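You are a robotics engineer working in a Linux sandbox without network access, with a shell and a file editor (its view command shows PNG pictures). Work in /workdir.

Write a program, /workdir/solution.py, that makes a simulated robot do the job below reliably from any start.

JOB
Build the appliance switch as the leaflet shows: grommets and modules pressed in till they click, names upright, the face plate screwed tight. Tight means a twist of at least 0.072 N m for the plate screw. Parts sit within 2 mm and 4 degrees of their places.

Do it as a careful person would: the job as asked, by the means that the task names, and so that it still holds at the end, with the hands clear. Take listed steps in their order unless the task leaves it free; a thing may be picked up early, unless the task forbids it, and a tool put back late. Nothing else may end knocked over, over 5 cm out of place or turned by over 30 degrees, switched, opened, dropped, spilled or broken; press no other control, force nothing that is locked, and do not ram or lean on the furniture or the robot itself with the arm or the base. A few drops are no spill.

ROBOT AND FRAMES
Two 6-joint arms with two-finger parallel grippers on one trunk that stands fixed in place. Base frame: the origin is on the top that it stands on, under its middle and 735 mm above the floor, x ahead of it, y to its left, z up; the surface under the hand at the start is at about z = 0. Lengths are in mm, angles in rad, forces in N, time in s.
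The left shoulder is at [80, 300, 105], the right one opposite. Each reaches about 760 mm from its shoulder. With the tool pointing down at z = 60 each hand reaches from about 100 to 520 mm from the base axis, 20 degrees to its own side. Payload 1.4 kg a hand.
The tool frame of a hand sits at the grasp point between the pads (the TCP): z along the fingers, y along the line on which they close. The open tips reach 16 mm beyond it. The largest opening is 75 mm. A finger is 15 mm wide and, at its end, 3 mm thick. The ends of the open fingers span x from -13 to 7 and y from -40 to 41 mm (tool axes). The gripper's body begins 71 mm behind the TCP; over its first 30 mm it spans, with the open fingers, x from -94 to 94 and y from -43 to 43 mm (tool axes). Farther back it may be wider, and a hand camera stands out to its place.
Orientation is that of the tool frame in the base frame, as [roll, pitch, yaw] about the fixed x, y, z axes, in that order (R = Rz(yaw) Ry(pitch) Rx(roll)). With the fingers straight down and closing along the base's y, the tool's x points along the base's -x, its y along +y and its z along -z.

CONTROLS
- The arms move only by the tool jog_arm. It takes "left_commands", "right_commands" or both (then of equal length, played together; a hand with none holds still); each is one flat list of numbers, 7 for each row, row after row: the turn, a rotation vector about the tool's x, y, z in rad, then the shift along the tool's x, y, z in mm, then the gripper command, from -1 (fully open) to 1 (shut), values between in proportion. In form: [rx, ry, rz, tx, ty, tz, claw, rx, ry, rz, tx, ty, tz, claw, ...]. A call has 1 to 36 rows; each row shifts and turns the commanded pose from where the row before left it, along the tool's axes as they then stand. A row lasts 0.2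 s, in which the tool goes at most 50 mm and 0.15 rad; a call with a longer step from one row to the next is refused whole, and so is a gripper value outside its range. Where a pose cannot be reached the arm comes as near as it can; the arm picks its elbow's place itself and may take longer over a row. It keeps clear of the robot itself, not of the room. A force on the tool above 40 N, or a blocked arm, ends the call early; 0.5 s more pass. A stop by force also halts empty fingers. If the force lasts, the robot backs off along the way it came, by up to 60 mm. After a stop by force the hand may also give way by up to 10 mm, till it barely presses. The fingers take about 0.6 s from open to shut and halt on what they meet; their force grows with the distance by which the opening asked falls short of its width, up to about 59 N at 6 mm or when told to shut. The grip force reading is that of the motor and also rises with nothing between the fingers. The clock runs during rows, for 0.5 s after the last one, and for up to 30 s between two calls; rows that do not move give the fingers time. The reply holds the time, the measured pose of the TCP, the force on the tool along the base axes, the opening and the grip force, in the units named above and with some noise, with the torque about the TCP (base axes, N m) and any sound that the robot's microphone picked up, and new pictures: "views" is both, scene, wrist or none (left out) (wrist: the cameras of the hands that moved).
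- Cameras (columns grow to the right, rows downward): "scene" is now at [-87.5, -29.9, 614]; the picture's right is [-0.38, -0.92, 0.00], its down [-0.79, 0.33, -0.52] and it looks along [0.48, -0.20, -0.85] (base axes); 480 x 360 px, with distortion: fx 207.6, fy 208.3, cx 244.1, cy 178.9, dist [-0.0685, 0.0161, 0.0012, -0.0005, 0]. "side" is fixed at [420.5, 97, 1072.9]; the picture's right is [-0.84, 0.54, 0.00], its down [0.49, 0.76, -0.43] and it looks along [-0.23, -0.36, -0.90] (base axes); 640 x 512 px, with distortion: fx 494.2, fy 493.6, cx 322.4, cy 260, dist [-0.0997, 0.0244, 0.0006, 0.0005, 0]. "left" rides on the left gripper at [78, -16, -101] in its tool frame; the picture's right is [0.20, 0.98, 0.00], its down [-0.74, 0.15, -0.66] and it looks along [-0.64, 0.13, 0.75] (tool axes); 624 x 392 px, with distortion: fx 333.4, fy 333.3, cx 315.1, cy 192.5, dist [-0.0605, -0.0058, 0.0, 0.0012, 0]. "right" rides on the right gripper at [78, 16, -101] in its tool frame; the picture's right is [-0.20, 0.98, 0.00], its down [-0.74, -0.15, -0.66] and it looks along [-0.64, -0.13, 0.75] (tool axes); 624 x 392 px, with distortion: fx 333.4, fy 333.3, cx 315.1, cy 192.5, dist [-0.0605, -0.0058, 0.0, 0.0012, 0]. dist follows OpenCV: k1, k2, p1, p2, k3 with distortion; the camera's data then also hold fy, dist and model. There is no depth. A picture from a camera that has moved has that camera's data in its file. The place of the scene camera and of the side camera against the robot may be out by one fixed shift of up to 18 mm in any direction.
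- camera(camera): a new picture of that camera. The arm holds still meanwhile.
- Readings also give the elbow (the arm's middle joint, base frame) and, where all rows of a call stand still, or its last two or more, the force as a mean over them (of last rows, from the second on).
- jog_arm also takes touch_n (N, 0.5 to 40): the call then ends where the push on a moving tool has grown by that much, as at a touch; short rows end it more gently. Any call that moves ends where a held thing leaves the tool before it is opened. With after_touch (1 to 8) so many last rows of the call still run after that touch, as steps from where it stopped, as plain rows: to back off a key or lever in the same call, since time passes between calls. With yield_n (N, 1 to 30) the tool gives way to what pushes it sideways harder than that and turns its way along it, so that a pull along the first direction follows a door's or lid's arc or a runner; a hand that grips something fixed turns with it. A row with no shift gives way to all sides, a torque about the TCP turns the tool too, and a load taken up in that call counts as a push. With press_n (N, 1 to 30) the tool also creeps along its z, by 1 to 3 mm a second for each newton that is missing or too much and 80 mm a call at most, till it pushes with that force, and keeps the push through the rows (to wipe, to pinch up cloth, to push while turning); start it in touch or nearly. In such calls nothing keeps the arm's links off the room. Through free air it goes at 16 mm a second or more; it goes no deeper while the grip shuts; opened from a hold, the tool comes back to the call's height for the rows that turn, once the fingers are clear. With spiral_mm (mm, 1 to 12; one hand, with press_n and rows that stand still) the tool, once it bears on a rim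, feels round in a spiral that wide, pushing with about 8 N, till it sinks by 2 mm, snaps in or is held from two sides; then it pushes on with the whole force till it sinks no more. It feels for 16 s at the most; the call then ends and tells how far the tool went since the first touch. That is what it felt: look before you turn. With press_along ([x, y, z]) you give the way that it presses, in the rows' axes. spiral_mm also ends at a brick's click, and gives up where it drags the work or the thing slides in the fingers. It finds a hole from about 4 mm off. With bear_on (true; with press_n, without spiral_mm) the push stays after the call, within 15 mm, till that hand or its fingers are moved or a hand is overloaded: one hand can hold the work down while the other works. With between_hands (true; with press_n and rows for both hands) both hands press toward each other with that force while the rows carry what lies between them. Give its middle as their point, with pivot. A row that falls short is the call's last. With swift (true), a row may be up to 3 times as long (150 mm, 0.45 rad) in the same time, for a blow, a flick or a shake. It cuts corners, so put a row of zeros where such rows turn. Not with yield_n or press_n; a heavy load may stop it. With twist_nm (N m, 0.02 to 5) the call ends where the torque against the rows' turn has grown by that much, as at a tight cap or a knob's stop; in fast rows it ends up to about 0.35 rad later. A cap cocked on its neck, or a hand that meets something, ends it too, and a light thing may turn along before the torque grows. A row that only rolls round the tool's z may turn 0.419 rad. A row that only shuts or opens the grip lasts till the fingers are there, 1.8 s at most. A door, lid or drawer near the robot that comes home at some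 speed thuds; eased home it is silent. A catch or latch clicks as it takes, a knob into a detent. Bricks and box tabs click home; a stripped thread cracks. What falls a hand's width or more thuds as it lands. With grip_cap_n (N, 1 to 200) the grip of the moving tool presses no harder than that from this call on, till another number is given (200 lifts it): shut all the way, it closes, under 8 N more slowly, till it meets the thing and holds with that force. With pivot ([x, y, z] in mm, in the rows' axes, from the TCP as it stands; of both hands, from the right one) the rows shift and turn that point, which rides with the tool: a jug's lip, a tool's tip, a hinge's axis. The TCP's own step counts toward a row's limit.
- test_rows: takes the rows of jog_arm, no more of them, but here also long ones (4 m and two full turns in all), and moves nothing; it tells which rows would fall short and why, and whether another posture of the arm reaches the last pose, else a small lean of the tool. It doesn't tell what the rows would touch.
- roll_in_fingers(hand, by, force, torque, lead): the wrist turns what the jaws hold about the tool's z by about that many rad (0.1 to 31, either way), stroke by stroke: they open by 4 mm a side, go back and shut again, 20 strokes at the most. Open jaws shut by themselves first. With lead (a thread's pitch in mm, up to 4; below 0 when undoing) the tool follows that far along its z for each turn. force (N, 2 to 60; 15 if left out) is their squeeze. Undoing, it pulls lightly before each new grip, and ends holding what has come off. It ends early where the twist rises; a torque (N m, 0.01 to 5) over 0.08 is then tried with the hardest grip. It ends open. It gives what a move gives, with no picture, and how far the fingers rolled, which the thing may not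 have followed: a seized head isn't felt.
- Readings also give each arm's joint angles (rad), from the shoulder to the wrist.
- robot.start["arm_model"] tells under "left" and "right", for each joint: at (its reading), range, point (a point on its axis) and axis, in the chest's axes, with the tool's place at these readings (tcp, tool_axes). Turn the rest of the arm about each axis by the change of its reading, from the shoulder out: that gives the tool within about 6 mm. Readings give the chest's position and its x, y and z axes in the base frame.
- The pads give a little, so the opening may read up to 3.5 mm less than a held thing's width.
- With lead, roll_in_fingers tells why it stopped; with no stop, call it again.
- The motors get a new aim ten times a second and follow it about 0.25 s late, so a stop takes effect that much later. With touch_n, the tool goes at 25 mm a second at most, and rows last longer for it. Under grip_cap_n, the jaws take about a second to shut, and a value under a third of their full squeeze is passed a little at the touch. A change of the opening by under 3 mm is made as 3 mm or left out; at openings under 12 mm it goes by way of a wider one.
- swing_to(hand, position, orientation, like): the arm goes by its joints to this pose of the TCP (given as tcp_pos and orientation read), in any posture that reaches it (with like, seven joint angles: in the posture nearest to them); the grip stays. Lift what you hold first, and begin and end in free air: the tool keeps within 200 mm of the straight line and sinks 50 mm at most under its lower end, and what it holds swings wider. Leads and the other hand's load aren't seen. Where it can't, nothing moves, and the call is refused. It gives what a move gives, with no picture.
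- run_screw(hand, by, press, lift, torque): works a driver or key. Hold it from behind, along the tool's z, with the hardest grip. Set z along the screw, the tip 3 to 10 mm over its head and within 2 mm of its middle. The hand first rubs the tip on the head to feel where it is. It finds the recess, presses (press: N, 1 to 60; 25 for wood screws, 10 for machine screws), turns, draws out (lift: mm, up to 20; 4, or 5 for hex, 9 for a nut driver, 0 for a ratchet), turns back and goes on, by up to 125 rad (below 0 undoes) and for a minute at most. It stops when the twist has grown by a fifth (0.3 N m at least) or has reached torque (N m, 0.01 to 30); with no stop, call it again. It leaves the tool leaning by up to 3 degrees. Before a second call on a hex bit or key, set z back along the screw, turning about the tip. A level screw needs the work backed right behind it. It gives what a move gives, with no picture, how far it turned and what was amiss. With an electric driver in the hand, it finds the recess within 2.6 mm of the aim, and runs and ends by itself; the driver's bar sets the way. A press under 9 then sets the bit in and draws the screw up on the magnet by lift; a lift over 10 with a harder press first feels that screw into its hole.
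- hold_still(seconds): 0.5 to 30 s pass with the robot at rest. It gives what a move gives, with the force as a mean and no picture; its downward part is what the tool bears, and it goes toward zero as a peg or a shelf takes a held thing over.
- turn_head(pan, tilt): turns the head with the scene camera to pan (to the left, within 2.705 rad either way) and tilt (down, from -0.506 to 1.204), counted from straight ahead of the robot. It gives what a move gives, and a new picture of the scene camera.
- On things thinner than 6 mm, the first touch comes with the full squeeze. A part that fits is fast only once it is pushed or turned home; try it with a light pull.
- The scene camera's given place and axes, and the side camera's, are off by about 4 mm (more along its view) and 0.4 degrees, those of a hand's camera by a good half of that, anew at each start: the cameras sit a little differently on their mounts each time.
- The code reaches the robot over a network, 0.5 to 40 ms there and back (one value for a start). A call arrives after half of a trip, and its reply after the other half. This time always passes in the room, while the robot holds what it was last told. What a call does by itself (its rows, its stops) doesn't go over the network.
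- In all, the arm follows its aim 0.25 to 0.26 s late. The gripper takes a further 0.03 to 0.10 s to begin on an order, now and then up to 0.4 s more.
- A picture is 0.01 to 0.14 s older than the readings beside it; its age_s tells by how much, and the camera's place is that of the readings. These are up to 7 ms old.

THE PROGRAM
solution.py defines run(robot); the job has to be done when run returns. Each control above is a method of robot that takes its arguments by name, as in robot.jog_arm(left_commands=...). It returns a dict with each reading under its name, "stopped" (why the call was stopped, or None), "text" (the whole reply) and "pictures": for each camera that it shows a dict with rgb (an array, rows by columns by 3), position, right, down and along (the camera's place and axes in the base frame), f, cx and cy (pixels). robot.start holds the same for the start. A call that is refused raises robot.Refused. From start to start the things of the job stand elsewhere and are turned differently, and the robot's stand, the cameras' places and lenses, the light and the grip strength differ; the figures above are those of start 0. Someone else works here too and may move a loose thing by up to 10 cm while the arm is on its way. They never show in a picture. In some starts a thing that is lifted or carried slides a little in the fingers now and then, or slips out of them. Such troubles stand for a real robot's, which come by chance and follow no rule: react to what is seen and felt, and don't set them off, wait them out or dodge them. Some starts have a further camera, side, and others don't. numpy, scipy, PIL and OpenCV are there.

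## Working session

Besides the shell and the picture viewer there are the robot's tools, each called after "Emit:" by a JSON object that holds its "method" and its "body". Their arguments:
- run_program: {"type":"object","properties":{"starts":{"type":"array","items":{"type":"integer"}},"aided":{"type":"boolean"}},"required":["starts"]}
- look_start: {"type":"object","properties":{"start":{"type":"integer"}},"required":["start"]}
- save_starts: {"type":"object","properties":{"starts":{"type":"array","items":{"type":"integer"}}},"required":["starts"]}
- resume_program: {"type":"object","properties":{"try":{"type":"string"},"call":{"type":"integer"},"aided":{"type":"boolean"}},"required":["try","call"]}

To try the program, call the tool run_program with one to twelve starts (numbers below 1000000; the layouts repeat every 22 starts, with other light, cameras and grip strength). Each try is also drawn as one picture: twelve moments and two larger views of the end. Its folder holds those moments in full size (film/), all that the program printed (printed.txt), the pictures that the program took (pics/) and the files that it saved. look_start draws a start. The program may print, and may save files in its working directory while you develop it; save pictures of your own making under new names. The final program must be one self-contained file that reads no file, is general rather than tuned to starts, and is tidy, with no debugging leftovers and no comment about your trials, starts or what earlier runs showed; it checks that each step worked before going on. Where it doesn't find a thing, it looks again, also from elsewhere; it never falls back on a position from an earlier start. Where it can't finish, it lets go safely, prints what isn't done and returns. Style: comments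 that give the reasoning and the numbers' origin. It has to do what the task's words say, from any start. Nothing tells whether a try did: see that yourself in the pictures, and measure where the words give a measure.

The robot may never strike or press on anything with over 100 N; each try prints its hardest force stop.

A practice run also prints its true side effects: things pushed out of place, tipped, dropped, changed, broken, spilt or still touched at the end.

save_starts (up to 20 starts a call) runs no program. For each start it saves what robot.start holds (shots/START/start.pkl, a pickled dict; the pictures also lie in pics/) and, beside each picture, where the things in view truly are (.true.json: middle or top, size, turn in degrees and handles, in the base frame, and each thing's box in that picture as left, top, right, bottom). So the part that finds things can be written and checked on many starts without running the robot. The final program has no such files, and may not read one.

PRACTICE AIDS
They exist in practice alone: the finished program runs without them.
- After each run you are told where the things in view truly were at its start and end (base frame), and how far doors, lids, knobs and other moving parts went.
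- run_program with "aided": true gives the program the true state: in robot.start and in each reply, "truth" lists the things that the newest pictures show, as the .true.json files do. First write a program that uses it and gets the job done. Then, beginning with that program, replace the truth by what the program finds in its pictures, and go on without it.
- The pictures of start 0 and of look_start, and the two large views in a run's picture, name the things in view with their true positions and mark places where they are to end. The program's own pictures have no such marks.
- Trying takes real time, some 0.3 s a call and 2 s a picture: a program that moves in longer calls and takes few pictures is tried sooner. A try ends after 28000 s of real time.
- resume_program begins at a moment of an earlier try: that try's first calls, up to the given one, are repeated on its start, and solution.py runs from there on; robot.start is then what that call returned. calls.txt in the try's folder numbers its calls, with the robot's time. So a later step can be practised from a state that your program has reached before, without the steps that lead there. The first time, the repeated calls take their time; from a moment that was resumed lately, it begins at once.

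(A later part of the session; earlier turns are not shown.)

```bash
cd /workdir && cut -c1-220 runs/029_start40/notes.txt | head -120
```

```text
[0 v-1 0s] == face plate call 593
[0 v-1 0s]   plan_grasp [ 415. -100.   20.] yaw 90 z [ 0. -0. -1.] aside 0 open 38 room 23.3
[3 v0 738s]   confirm face plate 0.95/0.6 [1.1 1.2 0.6 8.5 0.  0.6] 
[3 v0 738s]   plan_grasp [416. -98.  20.] yaw 90 z [ 0. -0. -1.] aside 0 open 38 room 23.9
[5 v1 740s]   confirm face plate 0.92/0.6 [-1.   0.7 -0.1 10.9  0.7  1.3] 
[7 v2 741s]   confirm face plate 0.93/0.6 [-0.5  1.   0.3 10.8  0.7  3.6] 
[8 v2 742s]   shut_on 23.80 53.50 held [-1.3 -0.  17.5] off 0.06
[11 v3 744s]   find_held 0.93 n1 [  0.1   0.1  -0.1 -12.5   7.1   2.7] 23.80
[11 v3 744s]   pick done
[13 v4 749s]   held 0.90 [-0.1  0.   0.1  0.8 -3.   0.8] 23.80
[13 v4 749s]   see_box [0.84] [ 0.8 -0.9  0.3 -2.3  1.6 -5.7]
[17 v5 758s]   held 0.98 [ 0.1 -0.  -0.  -0.4  2.5 -0.8] 23.80
[17 v5 758s]   see_box [0.84] [ 1.  -0.   0.5  1.7  1.6 -3.8]
[17 v5 758s]   line_up [  0.9  -0.2   8.9   8.8 -30.1  -3.6] shift [0. 0.]
[19 v6 760s]   held 0.94 [ 0.   0.  -0.  -0.5  0.5 -0. ] 23.80
[19 v6 760s]   see_box [0.85] [ 0.8  0.2  0.7  5.3  0.2 -2. ]
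[19 v6 760s]   see_entry [ 0.3 -0.5  0.8 -1.5 -0.1 -6.3]
[21 v7 761s]   held 0.95 [-0.  -0.   0.  -0.2 -0.1 -0.2] 23.80
[21 v7 761s]   see_box [0.88] [ 0.1  1.6  0.1  4.6  3.5 -1.4]
[21 v7 761s]   see_entry [ 0.2 -0.5  0.8  6.5 -1.4 -6.6]
[21 v7 761s]   !! enter it stands on the rim
[26 v8 768s]   find_held 0.95 n1 [ 0.   0.   0.   0.4  0.6 -0.9] 23.80
[28 v9 771s]   held 0.89 [-0.1 -0.   0.  -0.1 -3.3  2.1] 23.80
[28 v9 771s]   see_box [0.83] [ 1.1 -0.7  0.2 -1.4 -3.5 -5.2]
[37 v10 794s]   held 0.99 [ 0.1  0.   0.1 -0.1  0.3 -0.6] 23.80
[37 v10 794s]   see_box [0.81] [ 0.6  1.   0.6  2.  -1.  -0. ]
[45 v11 814s]   held 0.98 [-0.  -0.  -0.1  0.   1.4 -1. ] 23.80
[45 v11 814s]   see_box [0.8] [ 0.3  0.5  0.6 -0.8  1.9 -1.3]
[52 v12 830s]   held 0.98 [-0.  -0.  -0.  -0.1 -0.  -0.1] 23.80
[52 v12 830s]   see_box [0.81] [ 0.8  0.3  0.5  0.8  0.4 -1.6]
[55 v12 839s]   line_up [  1.    0.4   8.1   3.5 -31.2   1.8] shift [-0.08 -0.37]
[57 v13 840s]   held 0.95 [ 0.1  0.1 -0.  -0.4  2.8 -0.3] 23.80
[57 v13 840s]   see_box [0.77, 0.76, 0.76, 0.3, 0.54] [ 0.5 -0.5  1.2  0.5 -6.  -4.1]
[57 v13 840s]   see_entry [ 0.9  0.1  0.6  0.2 -2.6  3.5]
[59 v14 844s]   held 0.95 [ 0.   0.  -0.   0.3  0.4 -0.2] 23.80
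[59 v14 844s]   see_box [0.74, 0.76, 0.64, 0.48, 0.27] [ 0.1  0.5  0.6  4.4 -4.4 -3.9]
[59 v14 844s]   see_entry [ 0.9  0.1  0.5  0.3 -1.9  3. ]
[59 v14 844s]   !! enter it stands on the rim
[64 v15 850s]   held 0.93 [-0.  -0.   0.1  1.5 -3.2  0.3] 23.80
[64 v15 850s]   see_box [0.75, 0.75, 0.62, 0.5, 0.43] [ 0.7 -0.2  0.6 -2.6 -6.  -4.5]
[66 v16 855s]   held 0.94 [-0.1 -0.  -0.1 -0.7  0.2  0.5] 23.80
[66 v16 855s]   see_box [0.79] [ 0.7  0.1  0.7  5.  -6.3 -2.1]
[68 v17 858s]   held 0.95 [-0.   0.   0.  -0.2 -0.2 -0.5] 23.80
[68 v17 858s]   see_box [0.82] [ 0.4  0.1  0.6  3.5 -4.3 -4.5]
[68 v17 858s]   line_up [  1.3  -0.1   8.5  -1.3 -26.8   2.2] shift [-0.19 -0.91]
[70 v18 860s]   held 0.93 [ 0.1 -0.1 -0.1 -4.7  3.1 -0.3] 23.80
[70 v18 860s]   see_box [0.82] [ 0.3 -0.2  1.2 -2.  -4.2 -2.4]
[70 v18 860s]   see_entry [ 0.5 -0.8  0.1  2.5 -3.4  2.2]
[72 v19 862s]   held 0.93 [ 0.  -0.  -0.  -0.3  0.8 -0.1] 23.80
[72 v19 862s]   see_box [0.8] [-0.2  0.8  0.   5.9  3.3 -3.1]
[72 v19 862s]   see_entry [-0.1 -1.   0.7  1.5 -9.3  1.7]
[72 v19 862s]   !! enter it stands on the rim
[77 v20 868s]   find_held 0.93 n1 [-0.1  0.   0.1  0.9 -3.1  0. ] 23.80
[79 v21 872s]   held 0.94 [ 0.   0.   0.   0.4  0.3 -0. ] 23.80
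[79 v21 872s]   see_box [0.78, 0.79, 0.57, 0.5, 0.33] [ 1.1 -0.4  0.5  0.3 -8.5 -5.9]
[88 v22 896s]   held 0.96 [-0.  -0.  -0.  -1.4  1.3 -0.1] 23.80
[88 v22 896s]   see_box [0.78] [ 0.7 -0.4  0.7 -0.5 -4.5 -2.6]
[88 v22 896s]   line_up [  0.8  -0.2   6.9   8.7 -31.6  -4.6] shift [0.08 0.36]
[90 v23 898s]   held 0.96 [ 0.1  0.  -0.1 -1.1  0.9  0.4] 23.80
[90 v23 898s]   see_box [0.75, 0.75, 0.75, 0.25, 0.73] [ 0.4 -0.6  0.8 -2.6 -3.  -4.5]
[90 v23 898s]   see_entry [ 0.1 -0.1  0.3  7.3 -8.5 -3.2]
[92 v24 901s]   held 0.93 [-0.  -0.  -0.   0.1 -0.1 -0.1] 23.80
[92 v24 901s]   see_box [0.82] [-0.4  1.  -0.   5.9  6.2 -1.4]
[92 v24 901s]   see_entry [ -0.5  -0.4   0.8   4.8 -14.3  -6.7]
[92 v24 901s]   !! enter it stands on the rim
[97 v25 906s]   held 0.96 [-0.   0.   0.1  1.1 -1.9 -0.3] 23.80
[97 v25 906s]   see_box [0.81] [ 1.3 -0.1  0.6  2.4 -7.7 -3.3]
[100 v26 912s]   held 0.98 [-0.  -0.  -0.1 -0.6  0.4  0. ] 23.80
[100 v26 912s]   see_box [0.79] [ 0.5  0.3  1.   4.9 -6.5 -2.8]
[103 v27 918s]   held 0.97 [ 0.   0.  -0.  -0.3  0.4  0.3] 23.80
[103 v27 918s]   see_box [0.79] [ 0.6  0.1  0.8  1.4 -5.9 -1.4]
[103 v27 918s]   line_up [  0.7  -0.1   7.7   4.  -24.4   1.8] shift [-0.08 -0.37]
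[105 v28 920s]   held 0.92 [-0.  -0.   0.  -0.6  0.2  0.2] 23.80
[105 v28 920s]   see_box [0.82] [0.3 0.8 0.3 0.7 0.6 2.1]
[105 v28 920s]   see_entry [-0.7 -0.9 -1.9 -1.9  2.7 -1.1]
[107 v29 922s]   held 0.90 [ 0.   0.   0.  -0.4  0.1  0.1] 23.80
[107 v29 922s]   see_box [0.73, 0.73, 0.73, 0.28, 0.38] [ 0.  -0.8 -0.   5.3  1.4  3.4]
[107 v29 922s]   see_entry [-0.7  1.8 -2.  -2.7  3.9 -1.7]
[107 v29 922s]   !! enter it stands on the rim
[117 v29 937s]   put_back done
[121 v31 942s]   plan_grasp [415. -96.  20.] yaw 90 z [ 0. -0. -1.] aside 0 open 38 room 23.4
[123 v32 945s]   confirm face plate 0.93/0.6 [ 0.6 -0.1  0.7 10.2  0.7 -0.7] 
[123 v32 945s]   plan_grasp [416. -96.  21.] yaw 90 z [ 0. -0. -1.] aside 0 open 38 room 24.1
[125 v33 947s]   confirm face plate 0.91/0.6 [-0.2  0.2 -0.2 10.   0.8  1.4] 
[130 v34 952s]   confirm face plate 0.90/0.6 [-0.1  0.2  0.7 13.2 -1.9 -1.1] 
[131 v34 953s]   shut_on 23.50 54.10 held [-1.   0.  18.3] off 0.94
[134 v35 955s]   find_held 0.94 n1 [  0.1   0.3  -0.2 -11.5  -0.2   1.8] 23.50
[134 v35 955s]   pick done
[136 v36 959s]   held 0.92 [ 0.  -0.   0.   0.  -1.3 -0.5] 23.50
[136 v36 959s]   see_box [0.84] [ 0.7 -1.   0.4 -1.2 -6.5 -5.9]
[143 v37 976s]   held 0.95 [-0.  -0.  -0.1 -0.8  1.1  0.1] 23.50
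[143 v37 976s]   see_box [0.79] [ 0.8 -0.2  0.6  2.8 -5.4 -3.4]
[143 v37 976s]   line_up [  0.9  -0.2   7.7   0.9 -31.9  -5.4] shift [-0.1  -0.52]
[145 v38 978s]   held 0.96 [ 0.1 -0.   0.1  0.3  1.2 -0.2] 23.50
[145 v38 978s]   see_box [0.8] [ 0.4  0.7  0.8  0.8 -6.4  0.1]
[145 v38 978s]   see_entry [-0.2 -1.  -3.5 -6.2  9.  -5. ]
[150 v38 983s]   insert done
[151 v39 983s]   see_box [0.88] [ 0.6  0.1  0.2  1.2 -0.2 -0.7]
[151 v39 983s]   sits True 0.89/0.5 [ -0.6   0.2   0.6 -26.   -6.7  -6.5]
[151 v39 983s] == left screw call 744
[151 v39 983s]   plan_grasp [ 483. -453.    9.] yaw -5 z [ 0.   -0.2  -0.98] aside 0 open 23 room 3.2
[153 v40 991s]   confirm screw block 1.00/1.0 [ 1.3 -2.2  1.4 -5.5 -2.9 -4.8] 
[155 v41 992s]   confirm screw block 1.00/0.9 [ 0.4  1.4  0.4 -5.6 -4.1  2.3] 
[163 v42 1012s]   confirm screw block 1.00/0.9 [ -0.3  -0.8   0.2 -11.2  -6.1  -5.4] 
[166 v43 1017s]   confirm screw block 1.00/0.9 [  0.2  -0.4  -0.1 -12.8  -6.9  -2.7] 
[174 v44 1028s]   confirm screw block 1.00/0.8 [ -0.1  -0.3  -0.3 -12.4  -7.1   0.7] 
[175 v44 1029s]   shut_on 7.80 53.80 held [ 1.9  0.  28.2] off 0.12
[179 v45 1032s]   find_held 1.00 n5 [  0.5  -0.3   0.2 -17.5 -49.1   0.3] 7.80
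[179 v45 1032s]   pick_screw done
[181 v46 1037s]   held 0.92 [-0.   0.   0.1  1.4 -0.1  0. ] 7.80
[181 v46 1037s]   see_box [0.84, 0.9] [ 0.2  1.2  0.6  5.5 -3.2 -4.5]
[183 v47 1041s]   held 0.85 [-0.1  0.  -0.   0.4  1.2  0. ] 7.80
[183 v47 1041s]   see_box [0.83, 0.92] [ 0.1  1.2  0.8  4.8 -3.4 -5.9]
[183 v47 1041s]   line_up [  0.7   0.1   8.4   5.9 -28.5   4.4] shift [0. 0.]
[185 v48 1043s]   see_box [0.83, 0.93] [ 0.4  1.1  0.8  6.6 -2.1 -6.5]
[185 v48 1043s]   see_entry [-0.2 -0.1 -1.8 -3.5  9.4  3.6]
[187 v49 1044s]   see_box [0.85, 0.92] [ 0.1  0.9  0.8  5.5 -1.8 -7.1]
[187 v49 1044s]   see_entry [-0.2 -0.1 -1.7 -3.5 10.1  3.5]
[187 v49 1044s]   !! enter it stands on the rim
[192 v50 1051s]   find_held 1.00 n5 [  1.   -0.6  -0.4  -9.  -33.9   0.3] 7.80
```

```bash
cd /workdir && cat dev.py dev2.py | head -220
```

```text
# ---- development wrapper
import pickle,time,traceback,builtins,sys,os
np.set_printoptions(suppress=True,precision=2,linewidth=200)
LOG=[];VIEWS=[];MOVES=[]
class Rec:
    def __init__(s,r): s._r=r; s.start=r.start; s.Refused=r.Refused; s.n=0; s.npic={}
    def __getattr__(s,name):
        f=getattr(s._r,name)
        def call(**kw):
            s.n+=1; rep=f(**kw)
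            for k in rep.get('pictures',{}): s.npic[k]=s.npic.get(k,0)+1
            LOG.append((name,{k:v for k,v in kw.items() if 'commands' not in k},{k:v for k,v in rep.items() if k not in('pictures','text')})); return rep
        return call
_look=Eye.look
def look(s,*a,**k):
    v=_look(s,*a,**k); v.n=len(VIEWS)
    VIEWS.append(dict(side=s.arm.side,call=s.arm.robot.n,k=s.arm.robot.npic[s.arm.side],camera=v.camera,tool=s.arm.tool,q=s.arm.q,opening=s.arm.opening,box=s.box)); return v
Eye.look=look
_send=Arm.send
def send(s,aims,**k):
    q0=s.q; a0=s.aim
    try: _send(s,aims,**k)
    finally: MOVES.append((s.robot.n,q0,a0,s.aim,s.q,s.sag.copy(),len(aims)))
Arm.send=send
def s6(d): return (np.asarray(d)*[1,1,1,1e3,1e3,1e3]).round(1)
T0=time.time()
def note(*a):
    t=next((r['time'] for n,k,r in LOG[::-1] if 'time' in r),0)
    NOTES.write(f'[{len(LOG)} v{len(VIEWS)-1} {t:.0f}s] '+' '.join(f'{x:.2f}' if isinstance(x,float) else str(x) for x in a)+'\n'); NOTES.flush()
_run=run
def run(robot):
    global NOTES
    NOTES=open('notes.txt','w')
    try: _run(Rec(robot))
    except Exception: print(traceback.format_exc()[-1500:]); note(traceback.format_exc())
    finally: pickle.dump(dict(log=LOG,views=VIEWS,moves=MOVES,real=(T0,time.time()),start={k:v for k,v in robot.start.items() if k!='pictures'}),open('log.pkl','wb'))

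# ---- tracing
def things(name=''):
    t=next((r['truth'] for n,k,r in LOG[::-1] if r.get('truth')),[]); t=t['things'] if isinstance(t,dict) else t
    return [x for x in t if name in x['name']]
def trace(cls,name,fmt=None):
    f=getattr(cls,name)
    def g(s,*a,**k):
        try: r=f(s,*a,**k)
        except Failed as e:
            if not getattr(e,'told',0): note('  !!',name,str(e)[:150]); e.told=1
            raise
        if fmt:
            m=fmt(s,r,*a,**k)
            if m is not None: note(' ',name,*m)
        return r
    setattr(cls,name,g)
FITS=[]
_fi=Fit.__init__
def fi(s,view,shape,guess,*a,**k): _fi(s,view,shape,guess,*a,**k); s.guess=guess; FITS.append(s); del FITS[:-8]
Fit.__init__=fi
def fs(f): return (f'{f.match:.2f}/{f.shown:.1f}',s6(gap(f.pose,f.guess)))
def bestfit(n): return fs(max(FITS[-n:],key=lambda f:f.match))
trace(Table,'confirm',lambda s,r,t,v,rad:(t.kind.name,*bestfit(2),t.colours[-1] if t.colours else ''))
trace(Table,'survey',lambda s,r:[f'\n      {t.kind.name} {t.pose[:3,3].round()} {np.degrees(yaw_of(t.pose)):.0f} m{t.match:.2f} '+(f'{min(COLOURS,key=t.unlike)} {min(map(t.unlike,COLOURS)):.2f} n{len(t.colours)}' if t.colours else '') for t in s.things])
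trace(Eye,'calibrate',lambda s,r:('off',s.arm.offsets*1e3,'box',s6(to_step(s.box)),'mount',s6(to_step(inverse(MOUNT)@s.mount)),len(s.sightings)))
trace(Eye,'find_box_again',lambda s,r,*a:(s6(to_step(s.box)),))
trace(Builder,'plan_grasp',lambda s,r,t:(t.pose[:3,3].round(),'yaw %.0f'%np.degrees(wrap(yaw_of(t.pose@r)+np.pi)),'z',(r[:3,2]).round(2),'aside %.0f'%apply(r,(0,0,TIPS))[0],'open %.0f'%(37.5*(1-s.arm.claw)),'room %.1f'%clearance(s.arm.outline(t.pose@r,37.5*(1-s.arm.claw)),s.table.obstacles(t))))
trace(Builder,'shut_on',lambda s,r,t:(s.arm.opening,s.arm.reply['right_grip_force'],'held',s.held[:3,3].round(1),'off',(inverse(s.arm.tool)@t)[1,3]))
_fh=Builder.fit_held; HM=[]
def fit_held(s,view,slide,spread):
    r=_fh(s,view,slide,spread); HM.append(r[0])
    if spread[0]<.2: note('  held',f'{r[0]:.2f}',s6(to_step(inverse(s.held)@r[1])),s.arm.opening)
    return r
Builder.fit_held=fit_held
_sh=Builder.find_held
def find_held(s,view):
    h=s.held; HM.clear()
    try: _sh(s,view)
    except Failed as e: note('  !! find_held',str(e),np.round(sorted(HM)[-3:],2)); e.told=1; raise
    note('  find_held',f'{max(HM):.2f} n{len(HM)}',s6(to_step(inverse(h)@s.held)),s.arm.opening)
Builder.find_held=find_held
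_sb=Builder.see_box
def see_box(s,view,part):
    FITS.clear(); VIEWS[-1].update(part=part,step=s.step.title); b=s.eye.box
    try: r=_sb(s,view,part)
    except Failed as e: note('  !! see_box',str(e),[round(float(f.match),2) for f in FITS]); e.told=1; raise
    note('  see_box',[round(float(f.match),2) for f in FITS],s6(gap(r,b))); return r
Builder.see_box=see_box
trace(Builder,'line_up',lambda s,r,*a:(s6(gap(s.part(),r)),'shift',s.step.shift))
trace(Builder,'see_entry',lambda s,r,**k:(s6(gap(s.part(),r)),) if (s.part()-r)[2,3]<3 else None)
trace(Builder,'enter')
trace(Builder,'press',lambda s,r,S,f:(s6(gap(s.arm.tool,S)),s.arm.heard,'F',max(x[2]['right_ft_force'][2] for x in LOG[-4:] if 'right_ft_force' in x[2])))
trace(Builder,'sits',lambda s,r:(r,*(bestfit(5) if FITS and (s.step.kind in FLAT or not r) else ())))
trace(Arm,'send',lambda s,r,*a,**k:('heard',s.reply['heard']) if s.reply.get('heard','snap')!='snap' else ('stroke',s.opening,s.reply['right_grip_force'],'lag %.0f'%((s.aim-s.q-s.sag)[5]*1e3),s.tool[:3,3].round(1)) if 'twist_nm' in k else None)
for n in('pick','insert','pick_screw','tighten','put_back'): trace(Builder,n,lambda s,r,*a:('done',))
_persist=Builder.persist
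STATES={}
def persist(s,step,adv,*a,**k):
    title=('tighten ' if adv.__name__!='advance' else '')+step.title
    if RESUME:
        if title==_title: GO[0]=1
        if GO[0]!=1: return
    def strip(t): return (t.kind.name,{k:v for k,v in t.__dict__.items() if k!='kind'})
    STATES[title]=pickle.dumps(dict(call=s.arm.robot.n+RESUME.get('call',0),arm={k:v for k,v in s.arm.__dict__.items() if k in('offsets','sag','claw','aim','ring')},eye={k:v for k,v in s.eye.__dict__.items() if k!='arm'},things=[strip(t) for t in s.table.things],slots=s.slots,layout=s.table.layout))
    pickle.dump(STATES,open('states.pkl','wb')); note('==',title,'call',s.arm.robot.n+RESUME.get('call',0)); _persist(s,step,adv,*a,**k)
    if RESUME and title==_last: GO[0]=2
Builder.persist=persist
RESUME={}; GO=[0]
if os.path.exists('/workdir/resume.txt'):
    _d,_title,_last=(open('/workdir/resume.txt').read().strip().split('|')+[''])[:3]
    _S=pickle.load(open(f'/workdir/runs/{_d}/states.pkl','rb'))
    RESUME=pickle.loads(_S[_title] if _title in _S else _S['setting the '+_title])
    def prepare(s):
        s.arm.__dict__.update(RESUME['arm']); s.eye.__dict__.update(RESUME['eye']); s.slots=RESUME.get('slots',s.slots); s.table.layout=RESUME.get('layout',s.eye.box)
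        K={k.name:k for k in globals().values() if isinstance(k,Kind)}
        for k,d in RESUME['things']: t=Thing(K[k],None); t.__dict__.update(d); s.table.things.append(t)
    Builder.prepare=prepare
```

```bash
cd /workdir && cut -c1-200 runs/029_start40/notes.txt | sed -n '121,400p' | grep -v "held 0\.\|see_box" | head -120
```

```text
[194 v51 1056s]   held 1.00 [-0.1  0.1 -0.4  0.3  1.  -0.1] 7.80
[203 v52 1078s]   line_up [  0.8   0.2   8.5   1.6 -27.3  -2.4] shift [ 0.96 -0.43]
[205 v53 1080s]   see_entry [ 0.4 -0.6 -2.1 -8.7 10.9 -1.5]
[207 v54 1082s]   see_entry [ 0.4 -0.7 -2.3 -9.3 10.6 -1.5]
[210 v54 1085s]   press [ 0.5 -0.8  6.5 -4.7 -9.7 -2.5]  F 4.90
[214 v54 1089s]   insert done
[214 v54 1089s]   sits True
[214 v54 1089s] == right screw call 807
[214 v54 1089s]   plan_grasp [ 481. -495.   10.] yaw -36 z [ 0.   -0.2  -0.98] aside 0 open 23 room 3.2
[216 v55 1094s]   confirm screw block 1.00/0.8 [-1.8 -0.8  1.6 -3.  -4.7  5.6] 
[218 v56 1095s]   confirm screw block 0.94/0.9 [  1.5   0.2  -1.7 -17.8  -5.5  -9.7] 
[225 v57 1112s]   confirm screw block 0.98/0.9 [ 0.4 -0.5  0.5 -3.  -3.5 12.3] 
[233 v58 1131s]   confirm screw block 0.98/0.9 [-0.2  0.1 -0.1 -1.8 -2.7 -0.3] 
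[239 v59 1137s]   confirm screw block 0.96/0.9 [-0.2 -0.3  0.1  0.8 -3.2 -0.4] 
[240 v59 1138s]   shut_on 7.80 53.80 held [ 3.1 -0.  28.1] off -0.30
[244 v60 1141s]   find_held 1.00 n5 [ -0.6  -0.7   0.4 -26.8  38.   -0.7] 7.80
[244 v60 1141s]   pick_screw done
[246 v61 1146s]   held 1.00 [ 0.1 -0.  -0.   1.4  0.   0.1] 7.80
[253 v63 1164s]   held 1.00 [ 0.   0.  -0.   1.6 -0.2  0. ] 7.80
[253 v63 1164s]   line_up [  0.9  -0.4   8.   -9.1 -23.3  -0.5] shift [0. 0.]
[255 v64 1168s]   see_entry [ 0.1 -0.3 -1.7 -3.9  6.3  2. ]
[257 v65 1169s]   see_entry [ 0.1 -0.2 -1.6 -3.8  7.5  2.5]
[257 v65 1169s]   !! enter it stands on the rim
[262 v66 1176s]   find_held 1.00 n5 [  0.1   0.    0.5  -0.1 -22.3  -0.5] 7.80
[264 v67 1180s]   held 1.00 [ 0.   0.  -0.3  1.4  0.5  0.1] 7.80
[290 v70 1250s]   line_up [  0.8  -0.5   8.2 -12.8 -25.4  -3.3] shift [ 0.87 -0.32]
[292 v71 1252s]   see_entry [ 1.  -0.1 -4.4 -5.2 12.6 -1.4]
[295 v71 1255s]   press [ 0.7  0.  -1.5 -4.7  3.8 -2.8]  F 5.50
[299 v71 1259s]   insert done
[299 v71 1259s]   sits True
[299 v71 1259s] == tighten left screw call 892
[320 v72 1302s]   send stroke 7.80 53.70 lag 11 [ 375.  -232.9   84.8]
[325 v72 1325s]   send stroke 7.80 53.80 lag 18 [ 375.2 -233.9   85.3]
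[330 v72 1350s]   send stroke 7.50 54.10 lag 10 [ 374.8 -233.    84.5]
[338 v72 1376s]   send stroke 7.80 54.10 lag 16 [ 374.4 -232.3   84.5]
[344 v72 1398s]   !! send stopped in row 28 (right hand): the torque grew by the amount asked; the commanded pose is now the measured one
[349 v72 1422s]   send stroke 7.80 53.10 lag 7 [ 374.6 -230.7   83.5]
[354 v72 1446s]   send stroke 7.80 53.90 lag 8 [ 375.1 -232.8   83.3]
[359 v72 1469s]   send stroke 7.80 53.80 lag 20 [ 374.5 -229.9   83.7]
[365 v72 1494s]   send stroke 7.80 54.10 lag 12 [ 373.5 -227.1   82.7]
[371 v72 1519s]   send stroke 7.80 54.00 lag 8 [ 373.6 -227.7   82.9]
[377 v72 1545s]   send stroke 7.80 54.00 lag 15 [ 374.3 -229.4   82.7]
[384 v72 1571s]   send stroke 7.80 53.70 lag 7 [ 373.2 -226.5   82.4]
[385 v72 1572s]   !! tighten the hand has been pushed off the screw
[404 v73 1617s]   send stroke 7.80 54.20 lag 16 [ 374.9 -229.9   82.6]
[409 v73 1642s]   send stroke 7.10 54.70 lag 24 [ 374.5 -229.7   83.5]
[415 v73 1660s]   !! send stopped in row 14 (right hand): the torque grew by the amount asked; the commanded pose is now the measured one
[423 v73 1682s]   send stroke 7.50 54.20 lag 19 [ 373.3 -227.3   83.7]
[428 v73 1705s]   !! send stopped in row 29 (right hand): the torque grew by the amount asked; the commanded pose is now the measured one
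[433 v73 1728s]   send stroke 7.50 53.80 lag 17 [ 373.8 -228.5   83.6]
[439 v73 1746s]   !! send stopped in row 15 (right hand): the torque grew by the amount asked; the commanded pose is now the measured one
[444 v73 1755s]   !! send stopped in row 4 (right hand): the torque grew by the amount asked; the commanded pose is now the measured one
[449 v73 1764s]   tighten done
[452 v73 1767s] == tighten right screw call 1045
[464 v74 1796s]   send stroke 7.80 53.70 lag 13 [ 374.3 -352.4   85.2]
[469 v74 1817s]   send stroke 7.80 54.00 lag 13 [ 374.6 -353.    84.9]
[474 v74 1842s]   send stroke 7.80 53.80 lag 11 [ 374.5 -352.4   84.6]
[484 v74 1870s]   send stroke 7.80 53.80 lag 11 [ 374.4 -351.5   82.3]
[489 v74 1895s]   send stroke 7.80 53.80 lag 15 [ 374.6 -352.3   83.5]
[498 v74 1925s]   send stroke 7.80 53.90 lag 15 [ 374.6 -351.9   83.9]
[505 v74 1952s]   send stroke 7.80 54.00 lag 17 [ 374.4 -350.9   83. ]
[511 v74 1974s]   send stroke 7.80 54.40 lag 15 [ 374.5 -350.6   82.4]
[516 v74 1998s]   send stroke 7.80 53.80 lag 17 [ 374.6 -351.9   82.5]
[523 v74 2025s]   send stroke 7.80 54.20 lag 13 [ 374.2 -350.7   82.2]
[532 v74 2054s]   send stroke 7.80 54.50 lag 6 [ 374.3 -351.1   82.4]
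[537 v74 2075s]   send stroke 7.80 53.30 lag 8 [ 374.2 -351.5   82.3]
[543 v74 2098s]   send stroke 7.50 53.90 lag 6 [ 374.4 -352.1   83.2]
[549 v74 2124s]   send stroke 7.50 53.80 lag 25 [ 374.3 -350.7   83.1]
[554 v74 2140s]   !! send stopped in row 9 (right hand): the torque grew by the amount asked; the commanded pose is now the measured one
[558 v74 2149s]   !! send stopped in row 10 (right hand): the torque grew by the amount asked; the commanded pose is now the measured one
[563 v74 2160s]   tighten done
```

```bash
cd /workdir && cat src/c_vision.py src/d_shapes.py
```

```text
# ---------------------------------------------------------------------------------------------
# Seeing: shapes are lists of edge points, laid over a picture and fitted to its edges
# ---------------------------------------------------------------------------------------------

class Shape:
    """Points on a thing's edges with the edges' directions, and the blocks that may hide them."""

    def __init__(self, *parts):
        self.points, self.along, self.facing = (np.zeros((0, 3)) for _ in range(3))
        self.blocks = []                            # (pose, half size)
        for shape, T in parts:
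            self.add(apply(T, shape.points), shape.along @ T[:3, :3].T, shape.facing @ T[:3, :3].T)
            self.blocks += [(T @ B, half) for B, half in shape.blocks]

    def add(self, points, along, facing=(0, 0, 0)):
        self.points = np.vstack([self.points, points])
        self.along = np.vstack([self.along, np.broadcast_to(along, points.shape)])
        self.facing = np.vstack([self.facing, np.broadcast_to(facing, points.shape)])

    def line(self, a, b, count, trim=1.5, facing=(0, 0, 0)):
        """The ends are left out: corners are rounded and blurred."""
        a, b = np.array(a, float), np.array(b, float)
        length = np.linalg.norm(b - a)
        way, piece = (b - a) / length, (length - 2 * trim) / count
        self.add(a + np.outer(trim + (np.arange(count) + 0.5) * piece, way), way * piece, facing)

    def rectangle(self, x, y, z, half_x, half_y, spacing):
        corners = [(x + a * half_x, y + b * half_y, z) for a, b in ((-1, -1), (1, -1), (1, 1), (-1, 1))]
        for a, b, half in zip(corners, corners[1:] + corners[:1], (half_x, half_y) * 2):
            self.line(a, b, max(2, round(2 * half / spacing)))

    def circle(self, x, y, z, radius, count, front_only=False):
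        angle = np.arange(count) * 2 * np.pi / count
        out = np.c_[np.cos(angle), np.sin(angle), np.zeros(count)]
        self.add(np.array([x, y, z]) + radius * out, np.cross([0, 0, 0.3 * radius], out), out * front_only)

    def block(self, xs, ys, zs):
        spans = np.array([xs, ys, zs], float)
        self.blocks.append((pose(spans.mean(1)), abs(spans[:, 1] - spans[:, 0]) / 2))

    def hides(self, points, eye):
        """Which points lie behind a block. Blocks are taken 0.15 mm smaller to spare their edges."""
        hidden = np.zeros(len(points), bool)
        for B, half in self.blocks:
            back = inverse(B)
            start = apply(back, points)
            ray = apply(back, eye) - start + 1e-9
            a, b = (0.15 - half - start) / ray, (half - 0.15 - start) / ray
            hidden |= np.maximum(np.minimum(a, b).max(1), 0) < np.minimum(np.maximum(a, b).min(1), 1)
        return hidden

    def seen_from(self, eye):
        return ~self.hides(self.points, eye) & (((eye - self.points) * self.facing).sum(1) >= 0)


class View:
    """A picture, the camera's pose, and what stands in front of the things."""

    def __init__(self, picture, camera):
        self.image = picture["rgb"].astype(np.float32) / 255
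        self.focal = np.array([picture["f"], picture.get("fy", picture["f"])])
        self.centre = np.array([picture["cx"], picture["cy"]])
        self.lens = np.array(picture.get("dist", np.zeros(5)), float)
        self.camera = camera
        self.free = np.ones(self.image.shape[:2], np.uint8)

    def pixels(self, points):
        """Where points given in the camera's frame show (OpenCV's lens model)."""
        xy = points[..., :2] / np.maximum(points[..., 2:], 1.0)
        x, y = xy[..., :1], xy[..., 1:]
        r2 = np.minimum(x * x + y * y, 2.5)         # the model folds back far outside the picture
        k1, k2, p1, p2, k3 = self.lens
        skew = np.concatenate([2 * p1 * x * y + p2 * (r2 + 2 * x * x),
                               p1 * (r2 + 2 * y * y) + 2 * p2 * x * y], -1)
        return (xy * (1 + r2 * (k1 + r2 * (k2 + r2 * k3))) + skew) * self.focal + self.centre

    def project(self, points):
        return self.pixels(apply(inverse(self.camera), points))

    def cover(self, points, margin=3):
        """Marks the outline of these points, grown by margin pixels, as not to be used."""
        hull = cv2.convexHull(np.clip(self.project(points), -3000, 3000).round().astype(np.int32))
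        cv2.fillConvexPoly(self.free, hull, 0)
        cv2.polylines(self.free, [hull], True, 0, 2 * margin)

    def is_free(self, pixels, border=3):
        u, v = np.moveaxis(np.clip(pixels, -1, 9999).round().astype(int), -1, 0)
        rows, columns = self.free.shape
        inside = (u >= border) & (u < columns - border) & (v >= border) & (v < rows - border)
        return inside & (self.free[v * inside, u * inside] > 0)

    def sample(self, pixels):
        grid = pixels.reshape(len(pixels), -1, 2).astype(np.float32)
        values = cv2.remap(self.image, grid, None, cv2.INTER_CUBIC, borderMode=cv2.BORDER_REPLICATE)
        return values.reshape(*pixels.shape[:-1], 3)

    def colours(self, points):
        """The colours at those of the points that show."""
        pixels = self.project(points)
        return self.sample(pixels)[self.is_free(pixels)]

    def visible(self, shape, T, front=None):
        """The numbers of the shape's points that show, with the shape at T."""
        eye, points = self.camera[:3, 3], apply(T, shape.points)
        shown = self.is_free(self.project(points)) & shape.seen_from(apply(inverse(T), eye))
        if front is not None:
            shown &= ~front.hides(points, eye)
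        return np.nonzero(shown)[0]

    def edges(self, points, along, reach):
        """For each edge point: the normal, the nearest clear edge within reach pixels along that
        normal, and that edge's contrast."""
        pixels = self.project(points)
        tangent = self.project(points + along / 2) - self.project(points - along / 2)
        normal = tangent[:, ::-1] * [1, -1] / (np.linalg.norm(tangent, axis=1, keepdims=True) + 1e-9)
        steps = np.arange(-reach - 1.5, reach + 1.51, 0.5)
        profile = self.sample(pixels[:, None, None] + normal[:, None, None] * steps[:, None, None]
                              + tangent[:, None, None] * np.linspace(-0.4, 0.4, 5)[:, None]).mean(2)
        slope = np.linalg.norm(profile[:, 2:] - profile[:, :-2], axis=2)
        peak = (slope[:, 1:-1] > slope[:, :-2]) & (slope[:, 1:-1] >= slope[:, 2:])
        contrast = peak * slope[:, 1:-1] / (np.linalg.norm(profile[:, 2:-2], axis=2) + 0.1)
        steps = steps[2:-2]
        best = (np.minimum(contrast, 0.2) * np.exp(-0.5 * (steps / (0.6 * reach)) ** 2)).argmax(1)
        each = np.arange(len(points))
        a, b, c = (slope[each, best + k] for k in range(3))
        shift = steps[best] + 0.25 * (a - c) / np.minimum(a - 2 * b + c, -1e-6)   # parabola's top
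        return normal, pixels + normal * np.clip(shift, -reach, reach)[:, None], contrast[each, best]


class Fit:
    """A shape fitted to a view's edges, starting from a guess.

    spread holds the guess's standard deviations (three shifts, three turns, the shape's axes).
    The result: pose; known, the inverse covariance that the edges alone give; shown, the share of
    the shape's edge points that are in view; match, the share of those that lie on an edge.
    """

    def __init__(self, view, shape, guess, spread, reaches=(6, 4, 3, 2), front=None):
        self.pose, self.known, self.match = guess, np.zeros((6, 6)), 0.0
        prior = np.diag(1 / np.square(spread))
        nudges = np.array([0.01] * 3 + [1e-4] * 3)
        for reach in reaches:
            shown = view.visible(shape, self.pose, front)
            eye = apply(inverse(self.pose), view.camera[:3, 3])
            self.shown = len(shown) / max(1, shape.seen_from(eye).sum())
            if len(shown) < 6:
                self.match = 0.0
                return
            points = shape.points[shown]
            normal, found, contrast = view.edges(apply(self.pose, points),
                                                 shape.along[shown] @ self.pose[:3, :3].T, reach)

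            def misses(T):
                return ((view.project(apply(T, points)) - found) * normal).sum(1)

            for _ in range(3):
                miss = misses(self.pose)
                J = np.transpose([misses(self.pose @ from_step(step)) - miss
                                  for step in np.diag(nudges)]) / nudges
                # An edge is good to about 0.4 px; faint and far-off ones count for less.
                weight = np.clip((contrast - 0.015) / 0.08, 0, 1) / (1 + (miss / (0.2 * reach)) ** 2) / 0.4 ** 2
                self.known = J.T @ (J * weight[:, None])
                pull = J.T @ (weight * miss) + prior @ to_step(inverse(guess) @ self.pose)
                self.pose = self.pose @ from_step(-np.linalg.solve(self.known + prior, pull))
            self.match = np.mean((abs(misses(self.pose)) < 0.9) & (contrast > 0.025))


def search(view, shape, around, radius, yaws, cell=1.5, count=1, least=0.15):
    """Tries the shape at all places within radius of a pose and turned by all yaws about the
    vertical. Gives the best places' (score, pose), where 1 is an edge under every point.

    The picture is redrawn as seen from above for each height at which the shape has level edges.
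    Edge directions are kept as complex numbers of twice their angle, so that dark-to-light and
    light-to-dark agree and crossing edges count against a place.
    """
    shape = Shape((shape, pose(rotation=around[:3, :3])))
    level = abs(shape.along[:, 2]) < 0.3 * np.linalg.norm(shape.along, axis=1)
    points, along = shape.points[level], shape.along[level]
    heights = np.round(points[:, 2] / cell) * cell
    rim, half = int(np.linalg.norm(points[:, :2], axis=1).max() / cell) + 1, int(radius / cell)
    steps, size = np.arange(-half - rim, half + rim + 1) * cell, 2 * half + 1
    fields = {}
    for height in set(heights):
        grid = np.stack(np.broadcast_arrays(steps[:, None], steps, height), -1) + around[:3, 3]
        pixels = view.project(grid)
        top = cv2.GaussianBlur(np.sqrt(np.maximum(view.sample(pixels), 0)), (0, 0), 0.7)
        slope = (cv2.Sobel(top, -1, 0, 1) + 1j * cv2.Sobel(top, -1, 1, 0)).astype(np.complex64)
        field = (slope ** 2).sum(2) / ((abs(slope) ** 2).sum(2) + 0.15 ** 2) * view.is_free(pixels)
        fields[height] = ndimage.gaussian_filter(field, 0.6)
    eye = view.camera[:3, 3] - around[:3, 3]
    scores = np.zeros((len(yaws), size, size), np.float32)
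    for score, yaw in zip(scores, yaws):
        seen = shape.seen_from(apply(flat(yaw=-yaw), eye))[level]
        cells = np.round(apply(flat(yaw=yaw), points[seen])[:, :2] / cell).astype(int) + rim
        phases = -np.exp(-2j * (np.arctan2(along[seen, 1], along[seen, 0]) + yaw)) / seen.sum()
        for (i, j), height, phase in zip(cells, heights[seen], phases.astype(np.complex64)):
            score += (fields[height][i:i + size, j:j + size] * phase).real
    best = scores.max(0)
    peaks = np.argwhere((best == ndimage.maximum_filter(best, int(16 / cell) | 1)) & (best > least))
    found = []
    for i, j in sorted(peaks, key=lambda peak: -best[tuple(peak)])[:count]:
        turned = around @ pose(rotation=turn(around[2, :3] * yaws[scores[:, i, j].argmax()]))
        found.append((best[i, j], moved(turned, (i - half) * cell, (j - half) * cell)))
    return found


# ---------------------------------------------------------------------------------------------
# The things. Sizes are measured from close pictures. Each frame lies in the middle of the thing's
# underside, with x toward the leaflet's top; the box's lies on the table under it.
# ---------------------------------------------------------------------------------------------

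FLOOR, LEDGE, RIM = 22.0, 48.0, 60.0        # heights in the box
THICK = 8.0                                 # of yokes and plate
RAILS = 18.0                                # the height at which they are laid out
ROWS = (32.0, -32.0)                        # x of the top and the bottom row
WINDOWS = (40.5, 13.5, -13.5, -40.5)        # y of a row's places, left to right
HOLES = ((12.0, 28.0), (12.0, -28.0))       # for the grommets
POSTS = (60.3, -60.3)                       # y of the screws' posts and of the pins
BEZEL = (17.0, 28.6)                        # a module's white part, over its foot
FLANGE = (7.0, 16.0)                        # a grommet's wide part, over its foot
TIPS = 15.5                                 # the fingertips' reach beyond the TCP


def box_shape():
    box = Shape()
    box.rectangle(0, 0, 2, 114.9, 114.9, 10)                    # mat
    box.rectangle(0, 0, 20, 100, 100, 8)                        # board
    box.line((88, -100, 20), (88, 100, 20), 24)                 # red stripe
    for height, half in ((20, 69.65), (59.6, 69.65), (59.6, 67.3)):
        box.rectangle(0, 0, height, half, half, 8)              # walls
    box.block((-100, 100), (-100, 100), (2, 20))
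    box.block((-67.3, 67.3), (-67.3, 67.3), (20, FLOOR))
    for side, (x, y), post in zip((1, -1), HOLES, POSTS):
        box.circle(x, y, FLOOR, 10, 20)
        box.circle(0, post, RIM, 5.1, 12)
        box.line((-67.3, 54.6 * side, 47.8), (67.3, 54.6 * side, 47.8), 18)
        wall = (67.3 * side, 69.65 * side)
        box.block((-69.65, 69.65), wall, (20, 59.6))
        box.block(wall, (-69.65, 69.65), (20, 59.6))
        box.block((-67.3, 67.3), (54.6 * side, 67.3 * side), (45.8, 47.8))
    return box


def frame_shape(half_x, half_y, windows, window_half, hole):
    """A flat part with windows in a line and a hole at each end."""
    frame = Shape()
    for height in (0.3, THICK - 0.3):                           # the edges are slightly rounded
        frame.rectangle(0, 0, height, half_x, half_y, 8)
        for x, y in windows:
            frame.rectangle(x, y, height, *window_half, 7)
    for y in POSTS:
        frame.circle(0, y, THICK - 0.3, hole, 8)
    for axis, half in enumerate((half_x, half_y)):
        middles = sorted({window[axis] for window in windows})
        ends = [-half] + [m + s * window_half[axis] for m in middles for s in (-1, 1)] + [half]
        for bar in zip(ends[::2], ends[1::2]):
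            spans = [(-half_x, half_x), (-half_y, half_y), (0.3, THICK - 0.3)]
            spans[axis] = bar
            frame.block(*spans)
    return frame


def module_shape():
    module, (low, high) = Shape(), BEZEL
    for height in BEZEL:
        module.rectangle(0, 0, height, 19.05, 12.3, 6)
    module.rectangle(0, 0, 0, 17.1, 10.85, 6)
    for a, b in itertools.product((-1, 1), repeat=2):
        module.line((17.1 * a, 10.85 * b, 0), (17.1 * a, 10.85 * b, low), 3)
    # The rocker lies flat at first and then rises toward the name. On the side that faces the
    # camera its outline is where it meets the bezel, on the other side it is its upper edge.
    crest = [(-14, high + 1.5), (-3.5, high + 1.5), (6.2, high + 4.9)]
    for side in (-1, 1):
        module.line((-14, 9.1 * side, high), (6.2, 9.1 * side, high), 4, facing=(0, side, 0))
        for (x0, z0), (x1, z1) in zip(crest, crest[1:]):
            module.line((x0, 9.1 * side, z0), (x1, 9.1 * side, z1), 2, 1, facing=(0, -side, 0))
    for (x, z), side in ((crest[0], -1), (crest[2], 1)):
        module.line((x, -9.1, high), (x, 9.1, high), 3, facing=(side, 0, 0))
        module.line((x, -9.1, z), (x, 9.1, z), 3, facing=(-side, 0, 0))
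    module.block((-19.05, 19.05), (-12.3, 12.3), BEZEL)
    module.block((-17.1, 17.1), (-10.85, 10.85), (0, low))
    module.block((0, 6.2), (-9.1, 9.1), (high, high + 3.5))
    return module


def grommet_shape():
    grommet, (low, high) = Shape(), FLANGE
    grommet.circle(0, 0, high, 6.8, 12)                         # bore
    grommet.circle(0, 0, high, 11.02, 24)                       # top, chamfered
    grommet.circle(0, 0, 13.8, 12.91, 24)
    grommet.circle(0, 0, low, 12.91, 24, front_only=True)
    grommet.circle(0, 0, 0, 9.43, 16, front_only=True)          # stem
    for k, (radius, top) in itertools.product(range(4), ((11.6, high), (12.9, 13.8))):
        half = np.array([radius / np.sqrt(2)] * 2 + [(top - low) / 2])
        grommet.blocks.append((flat(0, 0, (top + low) / 2, k * np.pi / 8), half))
    return grommet


def screw_shape():
    """The shank, as it shows to a camera that looks along its y. The fingers hide the head."""
    screw = Shape()
    for side in (-1, 1):
        screw.line((2.05 * side, 0, 0), (2.05 * side, 0, 13), 6, 0.5)
    screw.circle(0, 0, 0, 2.05, 8, front_only=True)
    screw.circle(0, 0, 16, 4.5, 12, front_only=True)
    screw.block((-1.5, 1.5), (-1.5, 1.5), (0, 16))
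    return screw


def cuboid_shape(half_x, half_y, height):
    cuboid = Shape()
    for z in (0.2, height - 0.2):
        cuboid.rectangle(0, 0, z, half_x, half_y, 6)
    for x, y in itertools.product((-half_x, half_x), (-half_y, half_y)):
        cuboid.line((x, y, 0), (x, y, height), round(height / 10))
    cuboid.block((-half_x, half_x), (-half_y, half_y), (0, height))
    return cuboid


def finger_edges(opening, eye):
    """The fingers' outlines in the tool's frame. The inner one shows only from beside it."""
    fingers = Shape()
    for side in (-1, 1):
        tip, nail, knee, root, far_tip, far_root = (np.array([
            (5.02, 0.05, 14.59), (5.9, 2.7, 14.68), (6.21, 7.55, -13.25), (6.38, 25.51, -56.35),
            (-7.86, -0.18, 11.97), (-49.33, 2.12, -36.19)]) + [0, opening / 2, 0]) * [1, side, 1]
        fingers.line(tip, nail, 1, 0.5)
        fingers.line(nail, knee, 6)
        fingers.line(knee, root, 8, 3)
        if side * (tip[1] - eye[1]) > 8:
            fingers.line(tip, far_tip, 2)
            fingers.line(far_tip, far_root, 10, 3)
    return fingers


def hand_hulls(opening):
    """Convex pieces that enclose the fingers and their carriage, in the tool's frame."""
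    hulls = [list(itertools.product((-90, -5), (-62, 62), (-75, -60)))]
    # Cuts through a finger: its far side (x), its thickness (y) and where the cut lies (z).
    cuts = ((-7, 2.9, TIPS), (-30, 7.6, -13.3), (-70, 25.5, -56.4), (-70, 25.5, -71))
    for side, pair in itertools.product((-1, 1), zip(cuts, cuts[1:])):
        hulls.append([(x, side * (opening / 2 + y), z) for far, thick, z in pair
                      for x in (6.3, far) for y in (0, thick)])
    return hulls


@lru_cache
def hand_points(opening):
    """Points on the fingers and on the gripper's body with its camera, in the tool's frame."""
    body = list(itertools.product((-94, 105), (-58, 58), (-140, -71)))
    return np.vstack([np.linspace(a, b, 10) for hull in hand_hulls(opening)[1:] + [body]
                      for a, b in itertools.combinations(hull, 2)])


BOX = box_shape()
YOKE = frame_shape(24, 65.5, [(0, y) for y in WINDOWS], (17.4, 11.4), 2.4)
PLATE = frame_shape(73, 73, [(x, 0) for x in ROWS], (19.8, 53.5), 2.7)
MODULE = module_shape()
GROMMET = grommet_shape()
SCREW = screw_shape()
BLOCK = cuboid_shape(15, 35, 20)            # the screws stand in it
STAND = cuboid_shape(35, 52.5, 70)          # the driver stands in it
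```

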